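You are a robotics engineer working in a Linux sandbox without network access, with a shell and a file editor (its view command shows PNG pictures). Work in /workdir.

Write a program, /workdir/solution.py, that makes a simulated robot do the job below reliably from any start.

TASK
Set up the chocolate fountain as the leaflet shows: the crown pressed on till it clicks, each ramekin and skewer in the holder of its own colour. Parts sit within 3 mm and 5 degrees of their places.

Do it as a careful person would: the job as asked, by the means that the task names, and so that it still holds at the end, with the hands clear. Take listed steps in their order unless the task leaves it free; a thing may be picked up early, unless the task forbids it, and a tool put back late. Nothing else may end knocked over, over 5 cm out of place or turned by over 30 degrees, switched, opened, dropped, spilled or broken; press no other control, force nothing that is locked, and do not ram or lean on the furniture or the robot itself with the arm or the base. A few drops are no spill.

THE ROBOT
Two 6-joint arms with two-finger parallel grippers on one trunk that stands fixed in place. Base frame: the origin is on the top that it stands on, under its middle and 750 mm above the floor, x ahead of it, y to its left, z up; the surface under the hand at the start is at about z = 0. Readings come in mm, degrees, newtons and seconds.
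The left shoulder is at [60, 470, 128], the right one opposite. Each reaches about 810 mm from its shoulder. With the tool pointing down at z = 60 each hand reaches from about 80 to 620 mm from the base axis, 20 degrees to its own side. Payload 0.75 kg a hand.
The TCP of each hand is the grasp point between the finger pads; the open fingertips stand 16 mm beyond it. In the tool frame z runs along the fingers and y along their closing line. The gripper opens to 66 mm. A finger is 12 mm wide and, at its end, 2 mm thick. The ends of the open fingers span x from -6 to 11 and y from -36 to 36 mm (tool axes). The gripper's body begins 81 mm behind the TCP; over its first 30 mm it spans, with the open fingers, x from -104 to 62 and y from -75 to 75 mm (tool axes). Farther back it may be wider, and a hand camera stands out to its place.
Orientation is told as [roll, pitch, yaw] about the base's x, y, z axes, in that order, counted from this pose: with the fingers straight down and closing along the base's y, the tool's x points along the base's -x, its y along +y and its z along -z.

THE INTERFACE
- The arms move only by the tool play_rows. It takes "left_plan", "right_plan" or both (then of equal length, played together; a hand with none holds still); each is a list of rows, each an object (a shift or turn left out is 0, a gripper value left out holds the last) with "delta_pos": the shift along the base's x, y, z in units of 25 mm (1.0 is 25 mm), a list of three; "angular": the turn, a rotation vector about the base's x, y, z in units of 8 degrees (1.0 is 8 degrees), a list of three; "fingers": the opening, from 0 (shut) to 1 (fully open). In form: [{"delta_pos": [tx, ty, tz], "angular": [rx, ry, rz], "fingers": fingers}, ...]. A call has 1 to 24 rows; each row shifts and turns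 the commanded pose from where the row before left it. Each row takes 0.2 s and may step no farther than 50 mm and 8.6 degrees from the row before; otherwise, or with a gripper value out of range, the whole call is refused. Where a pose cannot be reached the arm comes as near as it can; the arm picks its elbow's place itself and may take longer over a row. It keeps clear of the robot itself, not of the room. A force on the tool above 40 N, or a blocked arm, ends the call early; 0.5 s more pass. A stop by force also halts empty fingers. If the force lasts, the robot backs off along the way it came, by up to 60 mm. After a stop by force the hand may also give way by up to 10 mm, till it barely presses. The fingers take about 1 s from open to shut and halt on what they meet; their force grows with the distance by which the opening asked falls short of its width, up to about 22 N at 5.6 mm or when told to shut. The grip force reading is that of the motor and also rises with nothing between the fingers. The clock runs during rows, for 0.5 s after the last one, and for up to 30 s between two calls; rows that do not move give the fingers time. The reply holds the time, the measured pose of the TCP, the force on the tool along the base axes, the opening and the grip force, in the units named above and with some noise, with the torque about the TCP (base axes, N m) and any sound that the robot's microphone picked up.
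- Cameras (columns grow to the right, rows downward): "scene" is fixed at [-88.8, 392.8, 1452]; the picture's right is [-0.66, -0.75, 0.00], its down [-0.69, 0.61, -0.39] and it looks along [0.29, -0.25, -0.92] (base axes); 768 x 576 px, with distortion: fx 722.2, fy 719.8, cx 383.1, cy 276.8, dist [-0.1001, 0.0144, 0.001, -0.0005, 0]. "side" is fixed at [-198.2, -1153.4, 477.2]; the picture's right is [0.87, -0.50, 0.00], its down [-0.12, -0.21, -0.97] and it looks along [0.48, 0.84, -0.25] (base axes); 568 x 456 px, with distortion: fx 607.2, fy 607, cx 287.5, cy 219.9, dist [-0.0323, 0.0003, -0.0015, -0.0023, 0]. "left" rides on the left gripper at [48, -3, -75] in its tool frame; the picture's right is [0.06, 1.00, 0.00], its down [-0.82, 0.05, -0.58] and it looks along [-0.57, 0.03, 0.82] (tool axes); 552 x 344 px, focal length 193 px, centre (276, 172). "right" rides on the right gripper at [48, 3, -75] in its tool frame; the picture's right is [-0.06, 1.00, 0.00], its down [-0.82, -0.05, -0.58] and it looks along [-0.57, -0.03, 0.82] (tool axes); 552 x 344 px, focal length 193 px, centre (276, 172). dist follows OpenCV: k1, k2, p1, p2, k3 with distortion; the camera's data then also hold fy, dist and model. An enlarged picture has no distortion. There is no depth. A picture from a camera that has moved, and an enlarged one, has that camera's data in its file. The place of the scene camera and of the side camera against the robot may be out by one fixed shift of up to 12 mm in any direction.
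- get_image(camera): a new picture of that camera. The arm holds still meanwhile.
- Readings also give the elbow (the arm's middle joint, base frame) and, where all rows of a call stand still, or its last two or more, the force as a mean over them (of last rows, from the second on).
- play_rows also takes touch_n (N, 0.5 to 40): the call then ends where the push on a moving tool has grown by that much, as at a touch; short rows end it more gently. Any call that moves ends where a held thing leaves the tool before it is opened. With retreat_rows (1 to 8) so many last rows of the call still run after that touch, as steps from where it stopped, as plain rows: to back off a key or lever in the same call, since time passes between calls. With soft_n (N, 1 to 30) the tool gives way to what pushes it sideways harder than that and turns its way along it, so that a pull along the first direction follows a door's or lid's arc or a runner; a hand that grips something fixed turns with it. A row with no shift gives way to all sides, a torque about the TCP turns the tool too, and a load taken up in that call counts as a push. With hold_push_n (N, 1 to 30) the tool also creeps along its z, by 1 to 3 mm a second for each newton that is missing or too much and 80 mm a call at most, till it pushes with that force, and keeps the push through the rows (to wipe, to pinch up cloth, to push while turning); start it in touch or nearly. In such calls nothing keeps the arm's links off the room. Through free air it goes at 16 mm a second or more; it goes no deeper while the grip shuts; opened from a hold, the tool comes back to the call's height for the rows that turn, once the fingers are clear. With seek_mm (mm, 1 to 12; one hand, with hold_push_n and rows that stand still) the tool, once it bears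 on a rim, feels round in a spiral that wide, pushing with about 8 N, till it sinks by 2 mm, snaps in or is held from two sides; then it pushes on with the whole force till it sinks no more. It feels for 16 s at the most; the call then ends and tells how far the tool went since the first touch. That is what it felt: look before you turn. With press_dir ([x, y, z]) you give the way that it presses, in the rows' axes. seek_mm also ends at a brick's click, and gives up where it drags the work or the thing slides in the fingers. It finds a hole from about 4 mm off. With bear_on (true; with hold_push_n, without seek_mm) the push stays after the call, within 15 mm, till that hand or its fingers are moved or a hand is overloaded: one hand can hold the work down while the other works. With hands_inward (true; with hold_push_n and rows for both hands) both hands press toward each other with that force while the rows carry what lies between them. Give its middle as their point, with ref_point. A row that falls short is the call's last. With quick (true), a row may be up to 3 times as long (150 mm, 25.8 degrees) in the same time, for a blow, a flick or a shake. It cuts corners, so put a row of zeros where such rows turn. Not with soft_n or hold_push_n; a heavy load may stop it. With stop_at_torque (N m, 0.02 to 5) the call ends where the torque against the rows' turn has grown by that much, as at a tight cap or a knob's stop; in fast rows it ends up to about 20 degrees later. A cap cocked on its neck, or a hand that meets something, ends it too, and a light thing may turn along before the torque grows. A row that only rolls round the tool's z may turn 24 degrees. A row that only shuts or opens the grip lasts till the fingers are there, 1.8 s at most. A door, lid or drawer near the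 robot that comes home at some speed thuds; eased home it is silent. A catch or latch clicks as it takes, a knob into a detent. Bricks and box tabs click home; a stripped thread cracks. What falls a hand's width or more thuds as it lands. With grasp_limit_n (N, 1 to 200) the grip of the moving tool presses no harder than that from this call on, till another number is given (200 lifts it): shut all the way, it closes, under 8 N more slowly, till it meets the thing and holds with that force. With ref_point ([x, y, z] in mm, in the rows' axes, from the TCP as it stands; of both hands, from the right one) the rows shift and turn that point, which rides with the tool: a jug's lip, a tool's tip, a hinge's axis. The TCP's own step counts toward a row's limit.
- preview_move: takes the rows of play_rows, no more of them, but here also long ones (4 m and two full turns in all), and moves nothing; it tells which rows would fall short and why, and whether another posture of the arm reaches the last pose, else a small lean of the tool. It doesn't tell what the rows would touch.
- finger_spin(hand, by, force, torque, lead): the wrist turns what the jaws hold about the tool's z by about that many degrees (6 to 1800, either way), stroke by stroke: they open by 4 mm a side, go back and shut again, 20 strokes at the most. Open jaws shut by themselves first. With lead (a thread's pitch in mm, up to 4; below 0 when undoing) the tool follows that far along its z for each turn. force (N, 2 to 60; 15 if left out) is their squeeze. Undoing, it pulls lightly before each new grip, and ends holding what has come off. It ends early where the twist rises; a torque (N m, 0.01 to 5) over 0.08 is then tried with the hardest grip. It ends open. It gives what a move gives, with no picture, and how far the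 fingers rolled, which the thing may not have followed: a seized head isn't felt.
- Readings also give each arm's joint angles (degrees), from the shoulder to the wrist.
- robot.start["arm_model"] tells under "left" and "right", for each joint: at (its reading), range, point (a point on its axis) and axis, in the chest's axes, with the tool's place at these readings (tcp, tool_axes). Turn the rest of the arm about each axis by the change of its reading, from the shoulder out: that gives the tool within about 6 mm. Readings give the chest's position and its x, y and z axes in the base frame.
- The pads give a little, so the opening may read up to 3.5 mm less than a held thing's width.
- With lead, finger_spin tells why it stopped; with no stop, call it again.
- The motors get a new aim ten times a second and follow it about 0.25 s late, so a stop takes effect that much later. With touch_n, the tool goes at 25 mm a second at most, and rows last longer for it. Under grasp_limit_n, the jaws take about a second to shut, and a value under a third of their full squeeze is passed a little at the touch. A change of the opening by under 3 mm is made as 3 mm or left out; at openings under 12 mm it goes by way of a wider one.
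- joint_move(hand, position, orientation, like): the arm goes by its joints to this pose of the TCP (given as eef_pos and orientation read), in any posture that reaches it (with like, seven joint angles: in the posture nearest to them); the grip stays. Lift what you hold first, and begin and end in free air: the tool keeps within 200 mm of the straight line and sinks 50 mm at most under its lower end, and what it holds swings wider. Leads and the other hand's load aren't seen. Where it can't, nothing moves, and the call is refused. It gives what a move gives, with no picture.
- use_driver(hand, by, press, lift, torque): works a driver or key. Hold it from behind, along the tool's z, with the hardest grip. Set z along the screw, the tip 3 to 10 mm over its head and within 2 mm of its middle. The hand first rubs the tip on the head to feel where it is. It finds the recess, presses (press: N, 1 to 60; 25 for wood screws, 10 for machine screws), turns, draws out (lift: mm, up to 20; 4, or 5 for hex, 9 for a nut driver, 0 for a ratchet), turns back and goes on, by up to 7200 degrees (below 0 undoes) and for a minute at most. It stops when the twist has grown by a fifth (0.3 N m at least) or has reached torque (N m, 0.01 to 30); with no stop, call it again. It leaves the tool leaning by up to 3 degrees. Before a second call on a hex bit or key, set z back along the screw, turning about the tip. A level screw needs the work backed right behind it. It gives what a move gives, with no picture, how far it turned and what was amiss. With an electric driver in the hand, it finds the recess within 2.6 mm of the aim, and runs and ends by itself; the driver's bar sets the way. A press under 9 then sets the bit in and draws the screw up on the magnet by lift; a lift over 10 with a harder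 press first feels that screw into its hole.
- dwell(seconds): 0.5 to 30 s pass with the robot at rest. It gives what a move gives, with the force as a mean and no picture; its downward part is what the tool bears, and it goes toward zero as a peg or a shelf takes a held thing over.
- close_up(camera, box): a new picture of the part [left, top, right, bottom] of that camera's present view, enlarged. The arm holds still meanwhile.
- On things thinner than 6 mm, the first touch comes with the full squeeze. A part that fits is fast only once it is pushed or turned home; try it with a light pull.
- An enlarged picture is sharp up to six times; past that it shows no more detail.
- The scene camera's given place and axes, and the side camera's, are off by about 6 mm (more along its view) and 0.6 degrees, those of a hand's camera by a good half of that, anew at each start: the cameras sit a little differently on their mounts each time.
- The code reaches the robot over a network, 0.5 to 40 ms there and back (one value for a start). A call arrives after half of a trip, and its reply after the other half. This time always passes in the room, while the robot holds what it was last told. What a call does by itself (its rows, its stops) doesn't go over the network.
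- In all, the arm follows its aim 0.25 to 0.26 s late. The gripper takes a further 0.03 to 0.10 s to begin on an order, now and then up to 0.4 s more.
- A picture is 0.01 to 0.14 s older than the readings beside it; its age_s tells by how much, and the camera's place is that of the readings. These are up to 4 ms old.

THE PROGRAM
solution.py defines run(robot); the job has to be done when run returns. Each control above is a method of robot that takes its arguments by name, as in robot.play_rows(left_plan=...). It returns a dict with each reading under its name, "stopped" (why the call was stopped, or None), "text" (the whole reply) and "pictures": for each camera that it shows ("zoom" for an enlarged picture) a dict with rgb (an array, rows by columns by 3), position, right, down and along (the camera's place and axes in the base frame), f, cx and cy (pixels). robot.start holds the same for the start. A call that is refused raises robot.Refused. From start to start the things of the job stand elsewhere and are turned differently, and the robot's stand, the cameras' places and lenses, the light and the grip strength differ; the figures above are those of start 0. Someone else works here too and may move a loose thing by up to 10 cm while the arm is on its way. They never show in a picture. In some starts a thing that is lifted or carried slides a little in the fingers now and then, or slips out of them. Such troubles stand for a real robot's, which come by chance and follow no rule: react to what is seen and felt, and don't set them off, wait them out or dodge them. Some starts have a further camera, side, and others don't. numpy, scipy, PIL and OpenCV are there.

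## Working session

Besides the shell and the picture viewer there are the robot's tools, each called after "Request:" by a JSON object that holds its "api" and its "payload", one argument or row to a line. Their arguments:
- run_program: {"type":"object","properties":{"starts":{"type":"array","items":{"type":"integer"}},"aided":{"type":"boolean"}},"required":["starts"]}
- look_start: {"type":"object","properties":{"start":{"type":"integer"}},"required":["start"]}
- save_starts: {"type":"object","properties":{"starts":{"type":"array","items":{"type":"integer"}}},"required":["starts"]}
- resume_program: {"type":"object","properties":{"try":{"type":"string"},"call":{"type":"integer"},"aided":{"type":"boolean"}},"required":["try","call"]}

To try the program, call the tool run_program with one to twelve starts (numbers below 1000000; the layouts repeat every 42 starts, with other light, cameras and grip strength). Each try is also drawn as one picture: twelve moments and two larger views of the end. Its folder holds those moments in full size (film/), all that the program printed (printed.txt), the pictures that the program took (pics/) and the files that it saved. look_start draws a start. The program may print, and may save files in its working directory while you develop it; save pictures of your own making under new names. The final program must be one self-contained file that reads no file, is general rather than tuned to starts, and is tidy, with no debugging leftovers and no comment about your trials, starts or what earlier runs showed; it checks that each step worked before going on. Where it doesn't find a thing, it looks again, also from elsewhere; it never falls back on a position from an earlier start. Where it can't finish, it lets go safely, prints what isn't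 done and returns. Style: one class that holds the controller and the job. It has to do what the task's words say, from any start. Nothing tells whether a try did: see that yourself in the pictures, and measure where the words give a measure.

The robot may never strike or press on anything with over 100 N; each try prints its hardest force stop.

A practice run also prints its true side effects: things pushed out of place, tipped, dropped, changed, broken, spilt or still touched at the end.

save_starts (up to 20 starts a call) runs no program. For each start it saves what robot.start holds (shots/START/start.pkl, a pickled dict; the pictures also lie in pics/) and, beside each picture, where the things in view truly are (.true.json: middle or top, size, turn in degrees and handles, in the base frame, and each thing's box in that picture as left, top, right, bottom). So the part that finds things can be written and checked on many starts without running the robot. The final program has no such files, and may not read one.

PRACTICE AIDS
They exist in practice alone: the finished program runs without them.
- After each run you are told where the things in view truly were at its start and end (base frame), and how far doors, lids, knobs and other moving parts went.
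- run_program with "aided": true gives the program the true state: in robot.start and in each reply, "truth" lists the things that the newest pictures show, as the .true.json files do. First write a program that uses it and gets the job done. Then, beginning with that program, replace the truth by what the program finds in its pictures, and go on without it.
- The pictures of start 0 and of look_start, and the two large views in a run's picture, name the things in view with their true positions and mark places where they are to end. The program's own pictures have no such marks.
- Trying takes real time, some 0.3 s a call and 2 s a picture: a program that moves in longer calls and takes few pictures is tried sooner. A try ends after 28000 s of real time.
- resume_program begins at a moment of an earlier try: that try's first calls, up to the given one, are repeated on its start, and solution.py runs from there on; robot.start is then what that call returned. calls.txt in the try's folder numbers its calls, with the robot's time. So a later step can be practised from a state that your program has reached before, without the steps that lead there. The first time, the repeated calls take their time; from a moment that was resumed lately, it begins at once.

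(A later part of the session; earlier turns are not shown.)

```bash
cd /workdir; mkdir -p dev; cat > dev/common.py <<'EOF'
import pickle,json,glob,os
import numpy as np
def load(s): return pickle.load(open(f'/workdir/shots/{s}/start.pkl','rb'))
def truth(s):
    T={}
    for f in glob.glob(f'/workdir/shots/{s}/pics/*.true.json'):
        for t in json.load(open(f))['things']:
            T[(t['name'],tuple(t['centre']))]=t
    return [T[k] for k in sorted(T)]
EOF
cd dev; python3 -c "
from common import *
names=['fountain base','fountain basin','auger','fountain tower','large tier','medium tier','small tier','strawberry ramekin','sponge ramekin','marshmallow ramekin']
alln=set()
for s in range(44):
    T=truth(s); D={t['name']:t for t in T}
    alln|=set(D)
    b=np.array(D['fountain base']['centre'])
    out=f'{s:2d} base {b[0]:.0f},{b[1]:.0f} y{D[\"fountain base\"][\"yaw\"]:.0f}'
    for n in names[1:]:
        if n in D:
            c=np.array(D[n]['centre'])-b*[1,1,0]
            out+=f' |{n.split()[0][:3] if n.split()[0]!=\"fountain\" else n.split()[1][:3]} {c[0]:.0f},{c[1]:.0f},{c[2]:.0f}'+(f' T{D[n][\"tilt\"]}' if D[n]['tilt'] else '')
        else: out+=' | '+n+' ??'
    print(out, [ (t['name'],t['centre'],t['tilt']) for t in T if t['name'] not in names and t['name']!='dipping skewer'], sum(t['name']=='dipping skewer' for t in T))
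print(alln)
"
```

```text
 0 base 397,71 y-90 |bas 59,237,32 |aug 100,372,95 |tow 13,-200,77 |lar -65,401,27 |med -102,237,25 |sma 13,-288,24 |str -79,-195,34 |spo -171,-358,28 T22 |mar -79,-371,34 [] 6
 1 base 347,71 y-90 |bas 59,237,32 |aug 100,372,95 |tow -31,-198,77 |lar -42,411,27 |med -107,263,25 |sma -2,-288,24 |str -170,-330,28 T23 |spo -170,-423,28 T24 |mar -79,-371,34 [] 6
 2 base 347,71 y-90 |bas 59,237,32 |aug 100,372,95 |tow -34,-206,77 |lar -60,409,27 |med -81,224,25 |sma 9,-323,24 |str -186,-276,27 T69 |spo -79,-283,34 |mar -143,-365,34 [] 6
 3 base 397,-29 y-90 |bas 59,237,32 |aug 100,372,95 |tow 22,-188,77 |lar -84,434,24 T10 |med -92,212,25 |sma 13,-288,24 |str -60,-197,34 |spo -88,-369,34 |mar -150,-208,34 [] 6
 4 base 347,21 y-90 |bas 59,237,32 |aug 100,372,95 |tow 13,-200,77 |lar -29,398,27 |med -152,251,25 |sma 13,-288,24 |str -79,-195,34 |spo -67,-298,34 |mar -67,-388,34 [] 6
 5 base 347,71 y-90 |bas 59,237,32 |aug 100,372,95 |tow 13,-200,77 |lar -123,396,24 T10 |med -126,222,25 |sma 135,-466,12 |str -54,-464,27 T90 |spo -170,-417,28 T22 |mar -198,-329,27 T90 [] 6
 6 base 397,21 y-90 |bas 59,237,32 |aug 100,372,95 |tow 13,-200,77 |lar -98,407,27 |med -101,240,25 |sma -50,-320,24 |str -198,-261,27 T90 |spo -62,-194,34 |mar -152,-381,34 [] 6
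 7 base 397,21 y-90 |bas 59,237,32 |aug 100,372,95 |tow 13,-200,77 |lar -126,408,23 T9 |med -137,218,25 |sma 13,-288,24 |str -172,-196,28 T21 |spo -170,-341,28 T23 |mar -64,-379,34 [] 6
 8 base 347,71 y-90 |bas 59,237,32 |aug 100,372,95 |tow 13,-200,77 |lar -44,409,27 |med -130,216,25 |sma 13,-288,24 |str -79,-195,34 |spo -131,-270,34 |mar -152,-396,34 [] 6
 9 base 297,71 y-90 |bas 59,237,32 |aug 100,372,95 |tow 15,-182,77 |lar -40,355,27 |med -140,234,25 |sma 158,-455,12 |str -79,-195,34 |spo -188,-249,27 T69 |mar -82,-400,34 [] 6
10 base 347,71 y-90 |bas 59,237,32 |aug 100,372,95 |tow 13,-200,77 |lar -62,388,27 |med -74,238,25 |sma 139,-454,12 |str -139,-194,34 |spo -79,-283,34 |mar -135,-371,34 [] 6
11 base 347,-29 y-90 |bas 59,237,32 |aug 100,372,95 |tow 13,-200,77 |lar -38,401,27 |med -92,212,25 |sma 13,-288,24 |str -152,-208,34 |spo -79,-283,34 |mar -116,-389,34 [] 6
12 base 397,21 y-90 |bas 59,237,32 |aug 100,372,95 |tow 6,-216,77 |lar -142,357,27 |med -92,212,25 |sma 89,-474,12 |str -191,-229,27 T90 |spo -79,-283,34 |mar -131,-410,34 [] 6
13 base 347,71 y-90 |bas 59,237,32 |aug 100,372,95 |tow 13,-200,77 |lar -117,406,24 T10 |med -92,212,25 |sma 13,-288,24 |str -192,-197,27 T90 |spo -84,-296,34 |mar -119,-379,34 [] 6
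14 base 397,21 y-90 |bas 59,237,32 |aug 100,372,95 |tow 13,-200,77 |lar -123,350,27 |med -108,217,25 |sma 13,-288,24 |str -71,-217,34 |spo -132,-403,34 |mar -150,-251,34 [] 6
15 base 347,71 y-90 |bas 59,237,32 |aug 100,372,95 |tow 13,-200,77 |lar -129,362,27 |med -88,223,25 |sma 13,-288,24 |str -67,-207,34 |spo -198,-369,27 T90 |mar -115,-282,34 [] 6
16 base 347,71 y-90 |bas 59,237,32 |aug 100,372,95 |tow 13,-200,77 |lar -60,423,26 T12 |med -79,221,25 |sma 12,-363,24 |str -200,-392,27 T90 |spo -115,-285,34 |mar -104,-190,34 [] 6
17 base 297,71 y-90 |bas 59,237,32 |aug 100,372,95 |tow 13,-200,77 |lar -45,410,27 |med -130,275,25 |sma -17,-275,24 |str -79,-195,34 |spo -171,-272,28 T21 |mar -133,-383,34 [] 6
18 base 347,71 y-90 |bas 59,237,32 |aug 100,372,95 |tow 13,-200,77 |lar -35,433,24 T10 |med -152,253,25 |sma -2,-318,24 |str -59,-412,34 |spo -145,-214,34 |mar -190,-400,27 T90 [] 6
19 base 397,71 y-90 |bas 59,237,32 |aug 100,372,95 |tow 28,-204,77 |lar -40,355,27 |med -124,199,25 |sma 13,-288,24 |str -74,-386,34 |spo -190,-320,27 T90 |mar -78,-269,34 [] 6
20 base 347,71 y-90 |bas 59,237,32 |aug 100,372,95 |tow 13,-200,77 |lar -40,355,27 |med -149,213,25 |sma -45,-382,24 |str -121,-207,34 |spo -79,-283,34 |mar -144,-383,34 [] 6
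21 base 382,35 y-89 |bas 55,238,32 |aug 93,374,95 |tow 8,-206,77 |lar -121,410,24 T10 |med -87,227,25 |sma 19,-287,24 |str -130,-225,34 |spo -187,-380,27 T90 |mar -64,-410,34 [] 6
22 base 347,71 y-90 |bas 59,237,32 |aug 100,372,95 |tow -3,-185,77 |lar -46,432,24 T10 |med -92,212,25 |sma 13,-288,24 |str -79,-195,34 |spo -79,-283,34 |mar -106,-355,34 [] 6
23 base 397,21 y-90 |bas 59,237,32 |aug 100,372,95 |tow 12,-186,77 |lar -116,341,27 |med -92,212,25 |sma 22,-276,24 |str -104,-217,34 |spo -197,-312,27 T90 |mar -134,-410,34 [] 6
24 base 341,63 y-90 |bas 57,238,32 |aug 97,373,95 |tow 15,-200,77 |lar -94,426,25 T11 |med -94,211,25 |sma 64,-455,12 |str -106,-206,34 |spo -144,-297,34 |mar -110,-387,34 [] 6
25 base 347,71 y-90 |bas 59,237,32 |aug 100,372,95 |tow 13,-200,77 |lar -14,430,25 T11 |med -159,292,24 T15 |sma 13,-288,24 |str -192,-300,27 T90 |spo -70,-263,34 |mar -108,-397,34 [] 6
26 base 367,40 y-93 |bas 70,234,32 |aug 118,367,95 |tow 22,-184,77 |lar -114,365,27 |med -82,217,25 |sma -1,-288,24 |str -89,-191,34 |spo -116,-320,34 |mar -92,-460,27 T90 [] 6
27 base 385,20 y-89 |bas 54,238,32 |aug 93,374,95 |tow 32,-198,77 |lar -109,360,27 |med -112,220,25 |sma 135,-458,12 |str -75,-197,34 |spo -191,-371,27 T90 |mar -61,-296,34 [] 6
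28 base 347,71 y-90 |bas 59,237,32 |aug 100,372,95 |tow -9,-207,77 |lar -101,424,25 T11 |med -131,256,25 |sma 13,-288,24 |str -79,-195,34 |spo -74,-329,34 |mar -81,-467,27 T90 [] 6
29 base 347,71 y-90 |bas 59,237,32 |aug 100,372,95 |tow 13,-200,77 |lar -40,355,27 |med -92,212,25 |sma 13,-288,24 |str -198,-316,27 T90 |spo -197,-416,27 T90 |mar -108,-203,34 [] 6
30 base 347,71 y-90 |bas 59,237,32 |aug 100,372,95 |tow 13,-200,77 |lar -40,355,27 |med -159,232,24 T14 |sma 104,-458,12 |str -170,-335,28 T22 |spo -69,-314,34 |mar -84,-205,34 [] 6
31 base 397,71 y-90 |bas 59,237,32 |aug 100,372,95 |tow 13,-200,77 |lar -117,371,27 |med -92,212,25 |sma 1,-326,24 |str -79,-195,34 |spo -170,-216,28 T23 |mar -113,-384,34 [] 6
32 base 347,71 y-90 |bas 59,237,32 |aug 100,372,95 |tow -23,-192,77 |lar -40,355,27 |med -130,226,25 |sma -23,-314,24 |str -101,-198,34 |spo -117,-278,34 |mar -200,-366,27 T90 [] 6
33 base 347,71 y-90 |bas 59,237,32 |aug 100,372,95 |tow 33,-189,77 |lar -86,414,27 |med -103,260,25 |sma -9,-312,24 |str -108,-195,34 |spo -172,-391,28 T21 |mar -140,-279,34 [] 6
34 base 297,71 y-90 |bas 59,237,32 |aug 100,372,95 |tow 13,-200,77 |lar -47,414,27 |med -168,247,22 T12 |sma -8,-290,24 |str -129,-236,34 |spo -170,-345,28 T23 |mar -74,-463,27 T90 [] 6
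35 base 397,21 y-90 |bas 59,237,32 |aug 100,372,95 |tow 36,-175,77 |lar -119,365,27 |med -92,212,25 |sma 147,-451,18 T11 |str -142,-210,34 |spo -199,-360,27 T90 |mar -66,-317,34 [] 6
36 base 347,71 y-90 |bas 59,237,32 |aug 100,372,95 |tow 13,-200,77 |lar -119,363,27 |med -145,208,25 |sma -39,-452,18 T11 |str -189,-195,27 T69 |spo -144,-302,34 |mar -141,-406,34 [] 6
37 base 393,77 y-90 |bas 57,237,32 |aug 97,372,95 |tow -25,-209,77 |lar -43,355,27 |med -94,211,25 |sma 42,-458,12 |str -118,-191,34 |spo -198,-335,27 T90 |mar -59,-397,34 [] 6
38 base 347,71 y-90 |bas 59,237,32 |aug 100,372,95 |tow 13,-200,77 |lar -27,403,27 |med -120,220,25 |sma 109,-467,12 |str -170,-244,28 T23 |spo -79,-283,34 |mar -108,-373,34 [] 6
39 base 347,71 y-90 |bas 59,237,32 |aug 100,372,95 |tow 23,-181,77 |lar -117,396,25 T11 |med -156,209,24 T15 |sma 13,-288,24 |str -170,-314,28 T23 |spo -97,-221,34 |mar -101,-459,27 T90 [] 6
40 base 314,85 y179 |bas 90,234,32 |aug 131,369,95 |tow 15,-183,77 |lar -37,420,26 T12 |med -103,234,25 |sma 43,-291,24 |str -73,-201,34 |spo -69,-298,34 |mar -50,-374,34 [] 6
41 base 397,21 y-90 |bas 59,237,32 |aug 100,372,95 |tow 13,-200,77 |lar -105,338,27 |med -92,212,25 |sma -31,-322,24 |str -150,-223,34 |spo -66,-194,34 |mar -151,-377,34 [] 6
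42 base 397,71 y-90 |bas 59,237,32 |aug 100,372,95 |tow 13,-200,77 |lar -65,401,27 |med -102,237,25 |sma 13,-288,24 |str -79,-195,34 |spo -171,-358,28 T22 |mar -79,-371,34 [] 6
43 base 347,71 y-90 |bas 59,237,32 |aug 100,372,95 |tow -31,-198,77 |lar -42,411,27 |med -107,263,25 |sma -2,-288,24 |str -170,-330,28 T23 |spo -170,-423,28 T24 |mar -79,-371,34 [] 6
{'sponge ramekin', 'large tier', 'fountain basin', 'fountain base', 'strawberry ramekin', 'marshmallow ramekin', 'medium tier', 'auger', 'fountain tower', 'small tier', 'dipping skewer'}
```

View /workdir/shots/5/pics/000_scene.png

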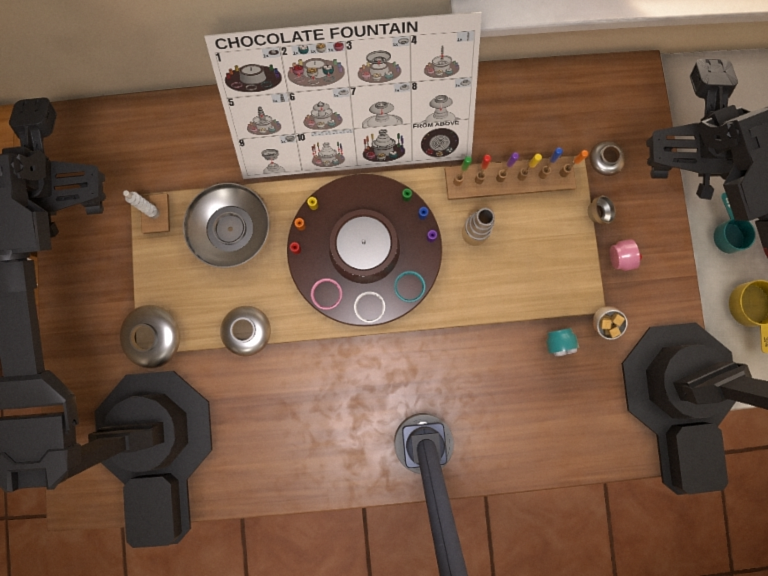

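```bash
cd /workdir; cat > solution.py <<'EOF'
import numpy as np
def run(robot):
    def cu(cam, box):
        r = robot.close_up(camera=cam, box=box)
        p = r['pictures']['zoom']
        print(cam, box, {k:(v.shape if k=='rgb' else v) for k,v in p.items()})
        return r
    r = cu('scene', [200, 5, 490, 185])
    print(r['text']); print(list(r))
    for b in ([205,35,345,125],[345,20,485,110],[220,100,360,185],[345,95,485,180],[280,170,450,330],[440,130,640,260],[110,170,280,280],[110,290,280,380],[530,230,650,370],[575,135,639,183],[570,185,634,233]):
        cu('scene', b)
    r = robot.get_image(camera='side')
    r = robot.get_image(camera='right')
    cu('right', [176,100,376,244])
EOF
cd dev; python3 -c "
from common import *
from PIL import Image
for k in range(0,2):
    im=Image.new('RGB',(768*2,576*2))
    for i in range(4):
        im.paste(Image.fromarray(load([1,2,3,9,12,19,25,40][k*4+i])['pictures']['scene']['rgb']),(768*(i%2),576*(i//2)))
    im.save(f'm{k}.png')
"
```

```text
(no output)
```

Request:
{"api": "run_program", "payload": {
  "starts": [5],
  "aided": true
}}

```text
start 5: the program ran to its end; ended at 1 s after 15 calls; force stops 0; side effects: none; picture: runs/004_start5/film.png
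truly, at the start (base frame, mm): fountain base middle [347.0, 71.0, 54.0], turned -90.0 degrees; fountain basin middle [406.0, 308.0, 32.0], turned -90.0 degrees; auger middle [447.0, 443.0, 95.0], turned -90.0 degrees; fountain tower middle [360.0, -129.0, 77.0], turned -90.0 degrees; large tier middle [224.0, 467.0, 24.0], turned 80.0 degrees; medium tier middle [221.0, 293.0, 25.0], turned 33.0 degrees; small tier middle [482.0, -395.0, 12.0], turned -152.0 degrees; strawberry ramekin middle [293.0, -393.0, 27.0], turned -175.0 degrees; sponge ramekin middle [177.0, -346.0, 28.0], turned 151.0 degrees; marshmallow ramekin middle [149.0, -258.0, 27.0], turned -84.0 degrees; dipping skewer middle [455.0, -144.0, 88.0], turned -90.0 degrees; dipping skewer middle [452.0, -302.0, 88.0], turned -90.0 degrees; dipping skewer middle [452.0, -224.0, 88.0], turned -90.0 degrees; dipping skewer middle [455.0, -108.0, 88.0], turned -90.0 degrees; dipping skewer middle [456.0, -262.0, 88.0], turned -90.0 degrees; dipping skewer middle [455.0, -186.0, 88.0], turned -90.0 degrees
truly, at the end (base frame, mm): fountain base middle [347.0, 71.0, 54.0], turned -90.0 degrees; fountain basin middle [406.0, 308.0, 32.0], turned -90.0 degrees; auger middle [447.0, 443.0, 95.0], turned -90.0 degrees; fountain tower middle [360.0, -129.0, 77.0], turned -90.0 degrees; large tier middle [224.0, 467.0, 24.0], turned 80.0 degrees; medium tier middle [221.0, 293.0, 25.0], turned 33.0 degrees; small tier middle [482.0, -395.0, 12.0], turned -152.0 degrees; strawberry ramekin middle [293.0, -393.0, 27.0], turned -175.0 degrees; sponge ramekin middle [177.0, -346.0, 28.0], turned 151.0 degrees; marshmallow ramekin middle [149.0, -258.0, 27.0], turned -84.0 degrees; dipping skewer middle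 [455.0, -144.0, 88.0], turned -90.0 degrees; dipping skewer middle [452.0, -302.0, 88.0], turned -90.0 degrees; dipping skewer middle [452.0, -224.0, 88.0], turned -90.0 degrees; dipping skewer middle [455.0, -108.0, 88.0], turned -90.0 degrees; dipping skewer middle [456.0, -262.0, 88.0], turned -90.0 degrees; dipping skewer middle [455.0, -186.0, 88.0], turned -90.0 degrees
230.1]), 'right': array([-0.0861, -0.9963,  0.    ]), 'down': array([-0.9876,  0.0853, -0.1322]), 'along': array([ 0.1317, -0.0114, -0.9912]), 'f': 3738.2, 'cx': 208.6, 'cy': 1053.3, 'age_s': 0.049, 'rgb': (576, 768, 3)}
scene [280, 170, 450, 330] {'position': array([ 135.1,   67.3, 1230.1]), 'right': array([-0.0861, -0.9963,  0.    ]), 'down': array([-0.9876,  0.0853, -0.1322]), 'along': array([ 0.1317, -0.0114, -0.9912]), 'f': 2458.8, 'cx': 448.9, 'cy': 384.9, 'age_s': 0.056, 'rgb': (576, 768, 3)}
scene [440, 130, 640, 260] {'position': array([ 135.1,   67.3, 1230.1]), 'right': array([-0.0861, -0.9963,  0.    ]), 'down': array([-0.9876,  0.0853, -0.1322]), 'along': array([ 0.1317, -0.0114, -0.9912]), 'f': 2575.5, 'cx': -213.1, 'cy': 601.0, 'age_s': 0.029, 'rgb': (576, 768, 3)}
scene [110, 170, 280, 280] {'position': array([ 135.1,   67.3, 1230.1]), 'right': array([-0.0861, -0.9963,  0.    ]), 'down': array([-0.9876,  0.0853, -0.1322]), 'along': array([ 0.1317, -0.0114, -0.9912]), 'f': 3022.8, 'cx': 1221.7, 'cy': 521.0, 'age_s': 0.036, 'rgb': (576, 768, 3)}
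scene [110, 290, 280, 380] {'position': array([ 135.1,   67.3, 1230.1]), 'right': array([-0.0861, -0.9963,  0.    ]), 'down': array([-0.9876,  0.0853, -0.1322]), 'along': array([ 0.1317, -0.0114, -0.9912]), 'f': 3025.8, 'cx': 1222.1, 'cy': 27.3, 'age_s': 0.043, 'rgb': (576, 768, 3)}
scene [530, 230, 650, 370] {'position': array([ 135.1,   67.3, 1230.1]), 'right': array([-0.0861, -0.9963,  0.    ]), 'down': array([-0.9876,  0.0853, -0.1322]), 'along': array([ 0.1317, -0.0114, -0.9912]), 'f': 2772.5, 'cx': -460.8, 'cy': 192.9, 'age_s': 0.049, 'rgb': (576, 768, 3)}
scene [575, 135, 639, 183] {'position': array([ 135.1,   67.3, 1230.1]), 'right': array([-0.0861, -0.9963,  0.    ]), 'down': array([-0.9876,  0.0853, -0.1322]), 'along': array([ 0.1317, -0.0114, -0.9912]), 'f': 7886.4, 'cx': -2222.9, 'cy': 1665.7, 'age_s': 0.056, 'rgb': (576, 768, 3)}
scene [570, 185, 634, 233] {'position': array([ 135.1,   67.3, 1230.1]), 'right': array([-0.0861, -0.9963,  0.    ]), 'down': array([-0.9876,  0.0853, -0.1322]), 'along': array([ 0.1317, -0.0114, -0.9912]), 'f': 7938.9, 'cx': -2174.4, 'cy': 1084.5, 'age_s': 0.03, 'rgb': (576, 768, 3)}
right [176, 100, 376, 244] {'position': array([ 324.3, -382.1,  379.8]), 'right': array([ 0.0595,  0.9982, -0.0027]), 'down': array([ 0.825 , -0.0476,  0.563 ]), 'along': array([ 0.5619, -0.0357, -0.8265]), 'f': 461.5, 'cx': 276.0, 'cy': 172.0, 'age_s': 0.026, 'rgb': (344, 552, 3)}
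```

```bash
cd /workdir; ls -R runs/004_start5; head -c 2500 runs/004_start5/printed.txt; cat runs/004_start5/calls.txt
```

```text
runs/004_start5:
calls.txt
film
film.png
pics
printed.txt
solution.py

runs/004_start5/film:
00_0s.png
01_0s.png
02_0s.png
03_0s.png
04_0s.png
05_0s.png
06_1s.png
07_1s.png
08_1s.png
09_1s.png
10_1s.png
11_1s.png

runs/004_start5/pics:
000_left.json
000_left.png
000_right.json
000_right.png
000_scene.json
000_scene.png
000_side.json
000_side.png
001_zoom.json
001_zoom.png
002_zoom.json
002_zoom.png
003_zoom.json
003_zoom.png
004_zoom.json
004_zoom.png
005_zoom.json
005_zoom.png
006_zoom.json
006_zoom.png
007_zoom.json
007_zoom.png
008_zoom.json
008_zoom.png
009_zoom.json
009_zoom.png
010_zoom.json
010_zoom.png
011_zoom.json
011_zoom.png
012_zoom.json
012_zoom.png
013_side.json
013_side.png
014_right.json
014_right.png
015_zoom.json
015_zoom.png
scene [200, 5, 490, 185] {'position': array([ 135.1,   67.3, 1230.1]), 'right': array([-0.0861, -0.9963,  0.    ]), 'down': array([-0.9876,  0.0853, -0.1322]), 'along': array([ 0.1317, -0.0114, -0.9912]), 'f': 1782.1, 'cx': 485.4, 'cy': 769.4, 'age_s': 0.056, 'rgb': (576, 768, 3)}
2.59 times; it has an f, cx and cy of its own
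['stopped', 'text', '2.59 times; it has an f, cx and cy of its own', 'truth', 'pictures']
scene [205, 35, 345, 125] {'position': array([ 135.1,   67.3, 1230.1]), 'right': array([-0.0861, -0.9963,  0.    ]), 'down': array([-0.9876,  0.0853, -0.1322]), 'along': array([ 0.1317, -0.0114, -0.9912]), 'f': 3687.5, 'cx': 973.3, 'cy': 1362.1, 'age_s': 0.052, 'rgb': (576, 768, 3)}
scene [345, 20, 485, 110] {'position': array([ 135.1,   67.3, 1230.1]), 'right': array([-0.0861, -0.9963,  0.    ]), 'down': array([-0.9876,  0.0853, -0.1322]), 'along': array([ 0.1317, -0.0114, -0.9912]), 'f': 3710.4, 'cx': 208.5, 'cy': 1449.7, 'age_s': 0.036, 'rgb': (576, 768, 3)}
scene [220, 100, 360, 185] {'position': array([ 135.1,   67.3, 1230.1]), 'right': array([-0.0861, -0.9963,  0.    ]), 'down': array([-0.9876,  0.0853, -0.1322]), 'along': array([ 0.1317, -0.0114, -0.9912]), 'f': 3719.7, 'cx': 892.8, 'cy': 1023.3, 'age_s': 0.042, 'rgb': (576, 768, 3)}
scene [345, 95, 485, 180] {'position': array([ 135.1,   67.3, 1230.1]), 'right': array([-0.0861, -0.9963,  0.    ]), 'down': array([-0.9876,  0.0853, -0.1322]), 'along': array([ 0.1317, -0.0114, -0.9912]), 'f': 3738.2, 'cx': 208.6, 'cy': 1053.3, 'age_s': 0.049, 'rgb': (576, 768, 3)}
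scene [280, 170, 450, 330] {'position': array([ 135.1,   67.3, 1230.1]), 'right': array([-0.0861, -0.9963,  0.    ]), 'down': array([-0.9876,  0.0853, -0.1322]), 'along': array([ 0.1317, -0.0114, -0.9912]), 'f': 2458.8, 'cx': 448.9, 'cy': 384.9, 'age_s': 0.056, 'rgb': (576, 768, 3)}
scene [440, 130, 640, 260] {'position': array([ 135.1,   67.3, 1230.1]), 'right': array([-0.0861, -0.9963,  0.    ]), 'down': array([-0.9876,  0.0853, -0.1322]), 'along': array([ 0.1317, -0.0114, -0.9912]), 'f': 2575.5, 'cx': -213.1, 'cy': 601.0, 'age_s': 0.029, 'rgb': (576, 768, 3)}
scene [110, 170, 280, 280] {'position': array([ 135.1,   67.3, 1230.1]), 'right': array([-0.0861, -0.9963,  0.    ]), 'down': array([-0.9876,  0.0853, -0.1322]), 'along': array([ 0.1317, -0.0114, -0.9912]), 'f': 3022.8, 'cx': 1221.7, 'cy': 521.0, 'age_s': 0.036, 'rgb': (576, 768, 3)}
scene [110, 290, 280, 380] {'position': array([ 135.1,   67.3, 1230.1]), 'right': array([-01 0.1 s close_up
2 0.1 s close_up
3 0.1 s close_up
4 0.2 s close_up
5 0.2 s close_up
6 0.2 s close_up
7 0.3 s close_up
8 0.3 s close_up
9 0.4 s close_up
10 0.4 s close_up
11 0.5 s close_up
12 0.5 s close_up
13 0.5 s get_image
14 0.6 s get_image
15 0.6 s close_up
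```

View /workdir/runs/004_start5/pics/002_zoom.png

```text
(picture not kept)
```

View /workdir/runs/004_start5/pics/003_zoom.png

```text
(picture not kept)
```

View /workdir/runs/004_start5/pics/004_zoom.png

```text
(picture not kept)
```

View /workdir/runs/004_start5/pics/005_zoom.png

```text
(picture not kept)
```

View /workdir/runs/004_start5/pics/006_zoom.png

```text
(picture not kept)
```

View /workdir/runs/004_start5/pics/007_zoom.png

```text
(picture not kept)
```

View /workdir/runs/004_start5/pics/008_zoom.png

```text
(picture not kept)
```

View /workdir/runs/004_start5/pics/009_zoom.png

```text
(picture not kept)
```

View /workdir/runs/004_start5/pics/010_zoom.png

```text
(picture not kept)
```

View /workdir/runs/004_start5/film.png

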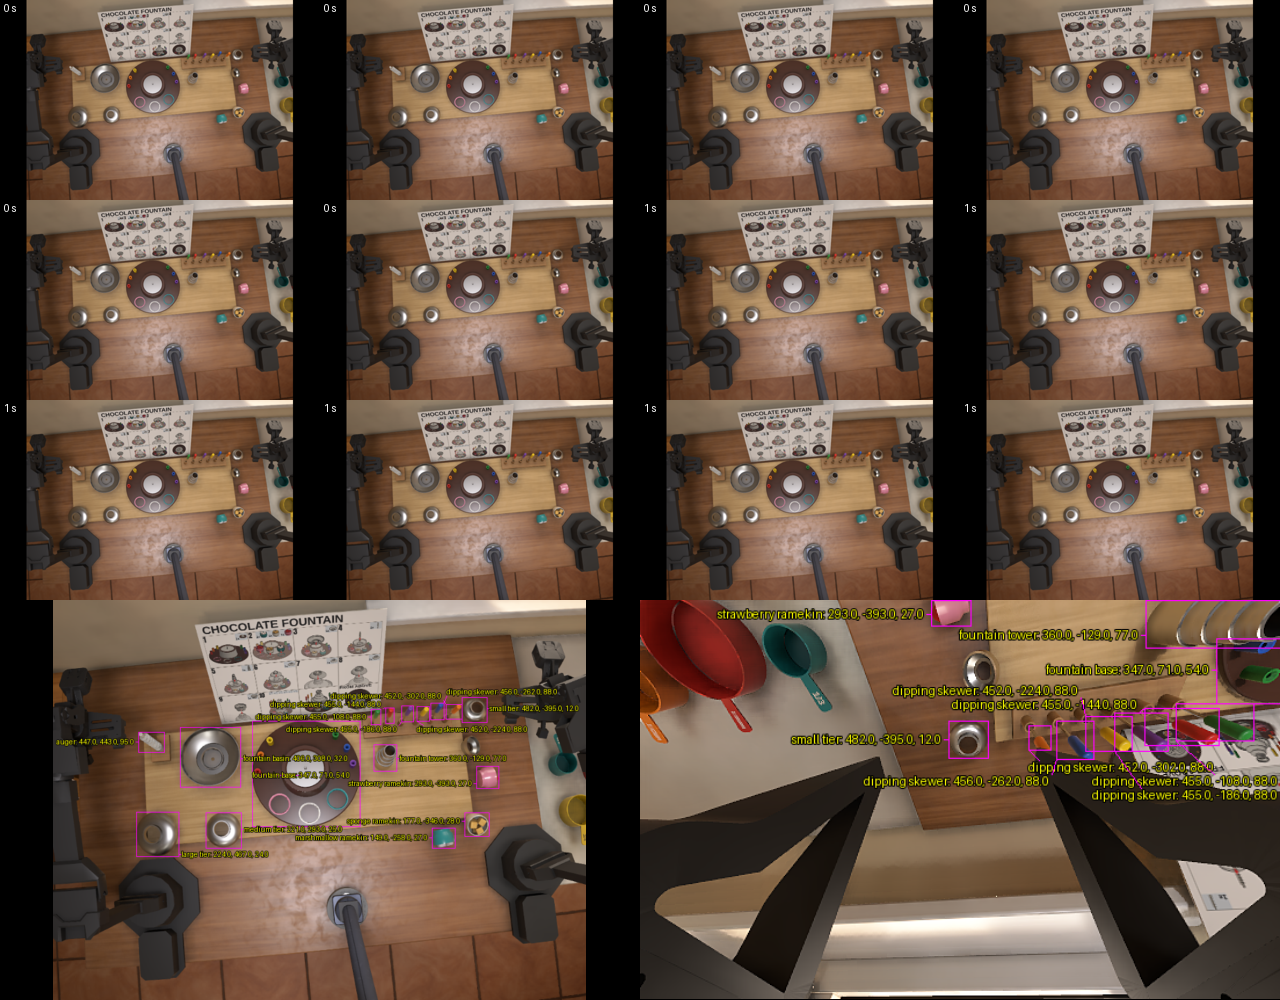

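View /workdir/dev/m0.png

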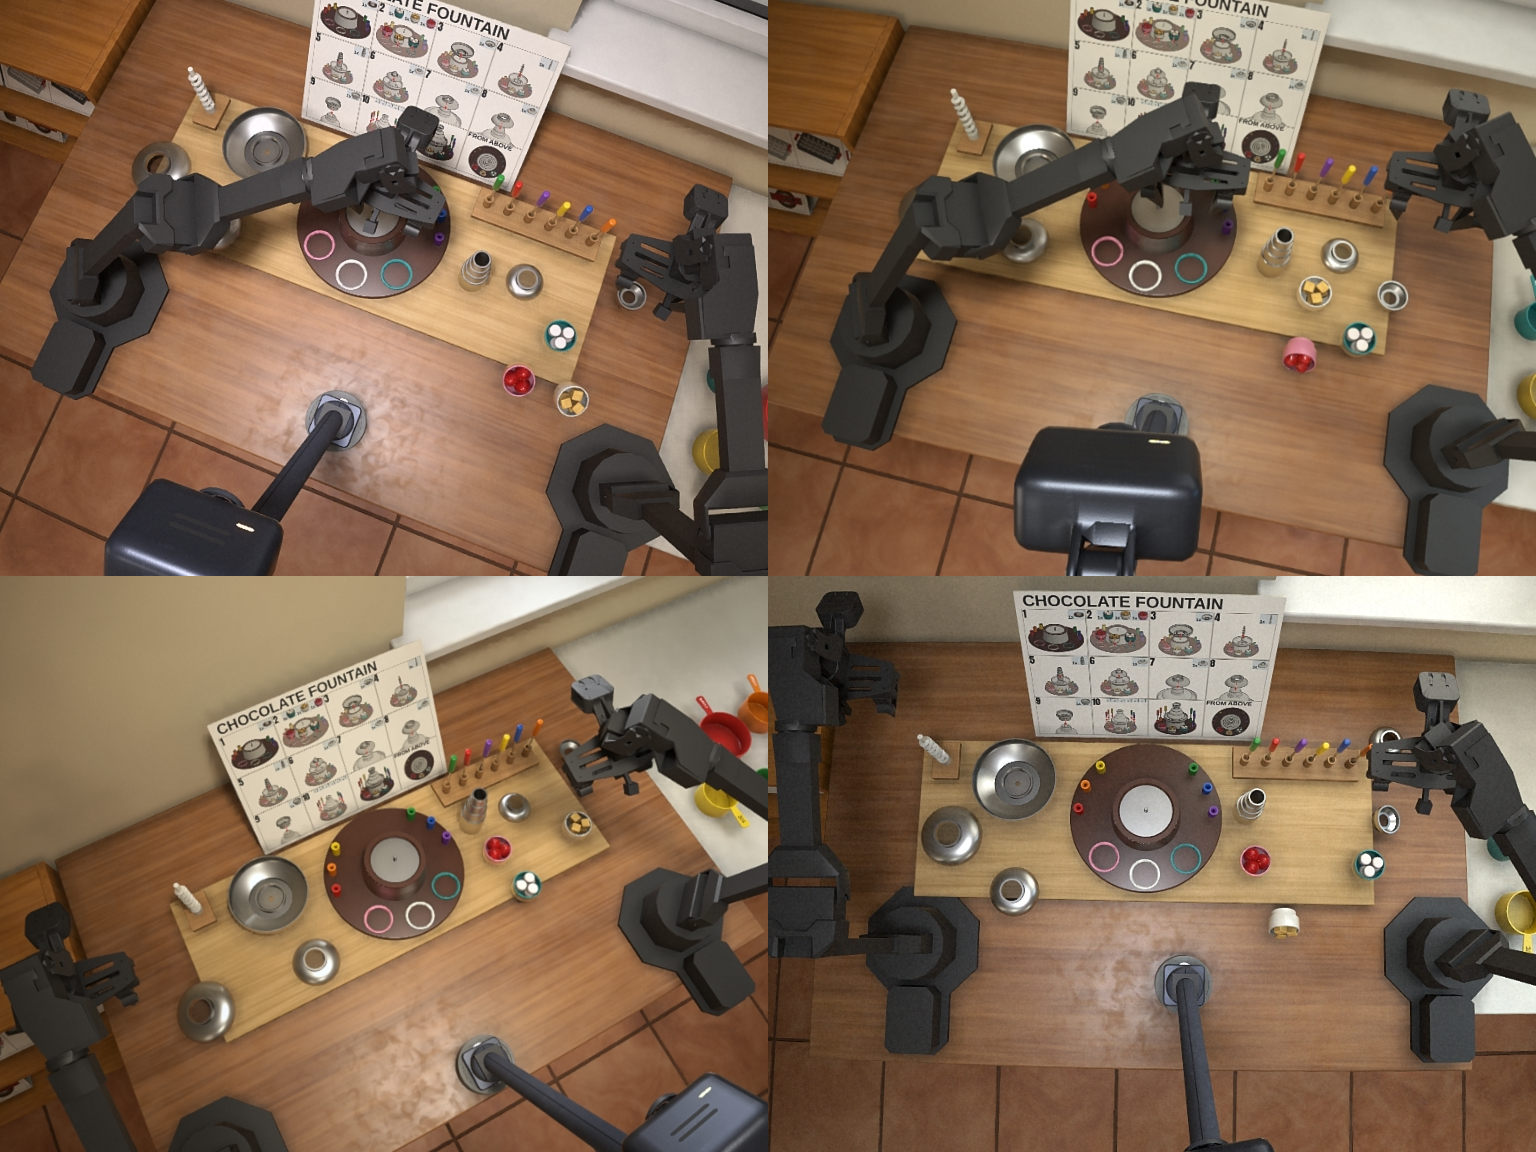

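```bash
cd /workdir/dev; python3 -c "
from common import *
from scipy.spatial.transform import Rotation as Rot
np.set_printoptions(precision=2,suppress=True)
def fk(m,q):
    R=np.eye(3); p=np.zeros(3)
    for a,pt,q0,qq in zip(m['axis'],m['point'],m['at'],q):
        a=np.array(a); 
        if not a.any(): continue
        Ri=Rot.from_rotvec(a/np.linalg.norm(a)*np.radians(qq-q0)).as_matrix(); pt=np.array(pt)
        p=p+R@(pt-Ri@pt); R=R@Ri
    return p+R@np.array(m['tcp']), R@np.array(m['tool_axes']).T
for side in ('left','right'):
  m=load(0)['arm_model'][side]
  print(side, fk(m,[0]*7))
  # zero config
  R=np.eye(3); p=np.zeros(3)
  for a,pt,q0 in zip(m['axis'],m['point'],m['at']):
        a=np.array(a); pt=np.array(pt)
        if not a.any(): continue
        print(R@a, p+R@pt)
        Ri=Rot.from_rotvec(a/np.linalg.norm(a)*np.radians(-q0)).as_matrix()
        p=p+R@(pt-Ri@pt); R=R@Ri
  for s in (1,3,4,8,20):
    d=load(s); p,R=fk(m,d[side+'_joint angles']); print(p+[0,0,128]-d[side+'_eef_pos'], d[side+'_joint angles'],d[side+'_orientation'])
for s in range(0,44,3):
    d=load(s)
    for c in ('scene','side','left'):
        p=d['pictures'][c]; print(s,c,p['position'],p['along'],p['f'],p['rgb'].shape, p.get('dist'),end=' | ')
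    print()
"; pip list 2>/dev/null | head -50; which gcc g++ cc
```

```text
left (array([119.56, 469.94, 799.75]), array([[ 1.,  0., -0.],
       [-0.,  1., -0.],
       [ 0.,  0.,  1.]]))
[ 0.  0. -1.] [ 60. 470. -48.]
[-0.  1.  0.] [ 60. 470.   0.]
[-0.  1.  0.] [119.56 470.02 300.06]
[-0.  0. -1.] [119.54 469.97 500.04]
[0. 1. 0.] [119.58 470.05 600.02]
[-0.  0. -1.] [119.61 470.   704.73]
[-0.21 -0.06 -0.1 ] [63.1, 38.2, 0.0, 27.1, 0.0, 115.7, 62.7] [0.9, 0.4, -0.3]
[ 0.13 -0.33 -0.02] [0.2, -19.1, 0.0, 90.9, -0.2, 108.9, -0.1] [0.2, 0.6, -0.2]
[-0.2  -0.01  0.01] [-0.2, -2.2, 0.0, 78.9, 0.1, 104.2, -0.2] [-0.1, 0.8, 0.1]
[0.2  0.41 0.24] [63.2, 41.4, 0.0, 21.0, 0.0, 118.5, 62.9] [0.8, 0.4, -0.3]
[-0.37 -0.13  0.13] [-0.2, -3.9, 0.0, 90.7, 0.1, 94.0, -0.1] [-0.1, 0.8, 0.1]
right (array([ 119.47, -469.99,  799.75]), array([[ 1., -0., -0.],
       [ 0.,  1.,  0.],
       [ 0., -0.,  1.]]))
[0. 0. 1.] [  60. -470.  -48.]
[-0.  1.  0.] [  60. -470.   -0.]
[-0.  1.  0.] [ 119.55 -470.    300.03]
[0. 0. 1.] [ 119.56 -470.01  500.04]
[-0.  1. -0.] [ 119.57 -469.95  600.03]
[0. 0. 1.] [ 119.53 -470.    704.74]
[ 0.09  0.16 -0.56] [25.1, -13.5, 0.0, 95.7, -0.1, 98.6, 25.0] [-0.4, 0.6, 0.0]
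[-0.04 -0.01 -0.05] [35.7, -13.4, 0.0, 82.4, 0.2, 111.7, 35.6] [-0.3, 0.6, 0.2]
[ 0.15 -0.11 -0.14] [22.8, -5.4, 0.0, 81.4, -0.1, 104.7, 22.6] [-0.4, 0.5, 0.1]
[ 0.01 -0.14  0.13] [19.1, 0.9, 0.0, 83.9, -0.1, 96.0, 19.0] [-0.3, 0.7, 0.1]
[-0.    0.31 -0.32] [19.2, 3.2, 0.0, 81.3, -0.1, 96.5, 19.0] [-0.4, 0.8, 0.2]
0 scene [ -88.8  392.8 1452. ] [ 0.29 -0.25 -0.92] 722.2 (576, 768, 3) [-0.1   0.01  0.   -0.    0.  ] | 0 side [ -198.2 -1153.4   477.2] [ 0.48  0.84 -0.25] 607.2 (456, 568, 3) [-0.03  0.   -0.   -0.    0.  ] | 0 left [238.   24.4 326.3] [ 0.57  0.04 -0.82] 193.2 (344, 552, 3) None | 
3 scene [  18.1  201.3 1166.9] [ 0.33 -0.17 -0.93] 629.5 (576, 768, 3) [-0.1   0.01  0.   -0.    0.  ] | 3 side [ -118.5 -1283.1   568.4] [ 0.36  0.87 -0.34] 607.2 (456, 568, 3) [-0.03  0.   -0.   -0.    0.  ] | 3 left [252.1 468.  399.7] [ 0.56  0.04 -0.82] 193.2 (344, 552, 3) None | 
6 scene [  46.8   81.9 1129. ] [ 0.32 -0.07 -0.95] 557.5 (576, 768, 3) [-0.1   0.01  0.   -0.    0.  ] | 6 side [-248.  1213.   406.3] [ 0.48 -0.86 -0.2 ] 607.2 (456, 568, 3) [-0.03  0.   -0.   -0.    0.  ] | 6 left [253.1 465.7 399.9] [ 0.56  0.04 -0.83] 193.2 (344, 552, 3) None | 
9 scene [  79.7   62.1 1185.7] [ 0.14  0.   -0.99] 651.0 (576, 768, 3) [-0.1   0.01  0.   -0.    0.  ] | 9 side [-897.9 1209.9  801.2] [ 0.66 -0.67 -0.35] 607.2 (456, 568, 3) [-0.03  0.   -0.   -0.    0.  ] | 9 left [351.  468.4 379.5] [ 0.56  0.03 -0.83] 193.2 (344, 552, 3) None | 
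12 scene [ 298.5   58.7 1210.7] [ 0.06 -0.08 -0.99] 508.1 (576, 768, 3) [-0.1   0.01  0.   -0.    0.  ] | 12 side [ -690.5 -1382.6   727. ] [ 0.61  0.72 -0.32] 607.2 (456, 568, 3) [-0.03  0.   -0.   -0.    0.  ] | 12 left [351.4 466.2 377.3] [ 0.56  0.04 -0.82] 193.2 (344, 552, 3) None | 
15 scene [ -76.6   82.4 1105.1] [ 0.37 -0.02 -0.93] 722.2 (576, 768, 3) [-0.1   0.01  0.   -0.    0.  ] | 15 side [ 275.4 -895.5  368.8] [ 0.04  0.96 -0.28] 539.3 (456, 568, 3) [-0.03  0.   -0.   -0.    0.  ] | 15 left [300.5  59.2 327.2] [ 0.57  0.04 -0.82] 193.2 (344, 552, 3) None | 
18 scene [-134.7   22.8 1131.2] [ 0.33  0.04 -0.94] 654.0 (576, 768, 3) [-0.1   0.01  0.   -0.    0.  ] | 18 side [ -113.4 -1172.8   524.2] [ 0.31  0.9  -0.3 ] 607.2 (456, 568, 3) [-0.03  0.   -0.   -0.    0.  ] | 18 left [254.  465.9 399.8] [ 0.56  0.03 -0.82] 193.2 (344, 552, 3) None | 
21 scene [ 263.5  101.1 1144. ] [ 0.01 -0.12 -0.99] 444.1 (576, 768, 3) [-0.1   0.01  0.   -0.    0.  ] | 21 side [ -74.  -778.9  415.1] [ 0.5   0.8  -0.32] 587.1 (456, 568, 3) [-0.03  0.   -0.   -0.    0.  ] | 21 left [350.3 465.8 322.9] [ 0.56  0.04 -0.83] 193.2 (344, 552, 3) None | 
24 scene [ -70.8   17.5 1152. ] [ 0.28  0.04 -0.96] 654.1 (576, 768, 3) [-0.1   0.01  0.   -0.    0.  ] | 24 side [-86.2 970.  484.6] [ 0.35 -0.84 -0.41] 552.0 (456, 568, 3) [-0.03  0.   -0.   -0.    0.  ] | 24 left [253.7 466.5 399.3] [ 0.56  0.03 -0.82] 193.2 (344, 552, 3) None | 
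27 scene [ -55.9  354.8 1432.4] [ 0.28 -0.25 -0.93] 720.0 (576, 768, 3) [-0.1   0.01  0.   -0.    0.  ] | 27 side [  91.  -935.7  489.7] [ 0.33  0.86 -0.38] 594.1 (456, 568, 3) [-0.03  0.   -0.   -0.    0.  ] | 27 left [242.7  10.4 323.5] [ 0.56  0.05 -0.82] 193.2 (344, 552, 3) None | 
30 scene [ -14.6  -66.5 1140.7] [ 0.27  0.08 -0.96] 719.7 (576, 768, 3) [-0.1   0.01  0.   -0.    0.  ] | 30 side [166.9 934.3 560.3] [ 0.2  -0.86 -0.47] 489.5 (456, 568, 3) [-0.03  0.   -0.   -0.    0.  ] | 30 left [350.5 467.3 324. ] [ 0.56  0.03 -0.83] 193.2 (344, 552, 3) None | 
33 scene [ 329.5  116.7 1197.2] [-0.07 -0.08 -0.99] 523.6 (576, 768, 3) [-0.1   0.01  0.   -0.    0.  ] | 33 side [  -7.1 1032.7  387.3] [ 0.29 -0.91 -0.29] 579.4 (456, 568, 3) [-0.03  0.   -0.   -0.    0.  ] | 33 left [348.4 468.7 324.7] [ 0.56  0.03 -0.83] 193.2 (344, 552, 3) None | 
36 scene [ -67.3  288.2 1127. ] [ 0.35 -0.27 -0.9 ] 589.6 (576, 768, 3) [-0.1   0.01  0.   -0.    0.  ] | 36 side [-131.6  940.6  452.3] [ 0.48 -0.82 -0.33] 607.2 (456, 568, 3) [-0.03  0.   -0.   -0.    0.  ] | 36 left [348.9 469.  365.4] [ 0.56  0.03 -0.83] 193.2 (344, 552, 3) None | 
39 scene [ -56.2  110.9 1127.2] [ 0.36 -0.13 -0.92] 611.4 (576, 768, 3) [-0.1   0.01  0.   -0.    0.  ] | 39 side [  46.5 -867.1  411.4] [ 0.25  0.91 -0.33] 559.0 (456, 568, 3) [-0.03  0.   -0.   -0.    0.  ] | 39 left [239.2  17.1 326.3] [ 0.57  0.04 -0.82] 193.2 (344, 552, 3) None | 
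42 scene [   6.1  209.9 1146.1] [ 0.31 -0.2  -0.93] 610.2 (576, 768, 3) [-0.1   0.01  0.   -0.    0.  ] | 42 side [  90.8 1018.8  408.4] [ 0.27 -0.91 -0.31] 565.6 (456, 568, 3) [-0.03  0.   -0.   -0.    0.  ] | 42 left [349.6 465.4 324.8] [ 0.56  0.04 -0.83] 193.2 (344, 552, 3) None | which: no gcc in (/usr/local/sbin:/usr/local/bin:/usr/sbin:/usr/bin:/sbin:/bin)
which: no g++ in (/usr/local/sbin:/usr/local/bin:/usr/sbin:/usr/bin:/sbin:/bin)
which: no cc in (/usr/local/sbin:/usr/local/bin:/usr/sbin:/usr/bin:/sbin:/bin)
```

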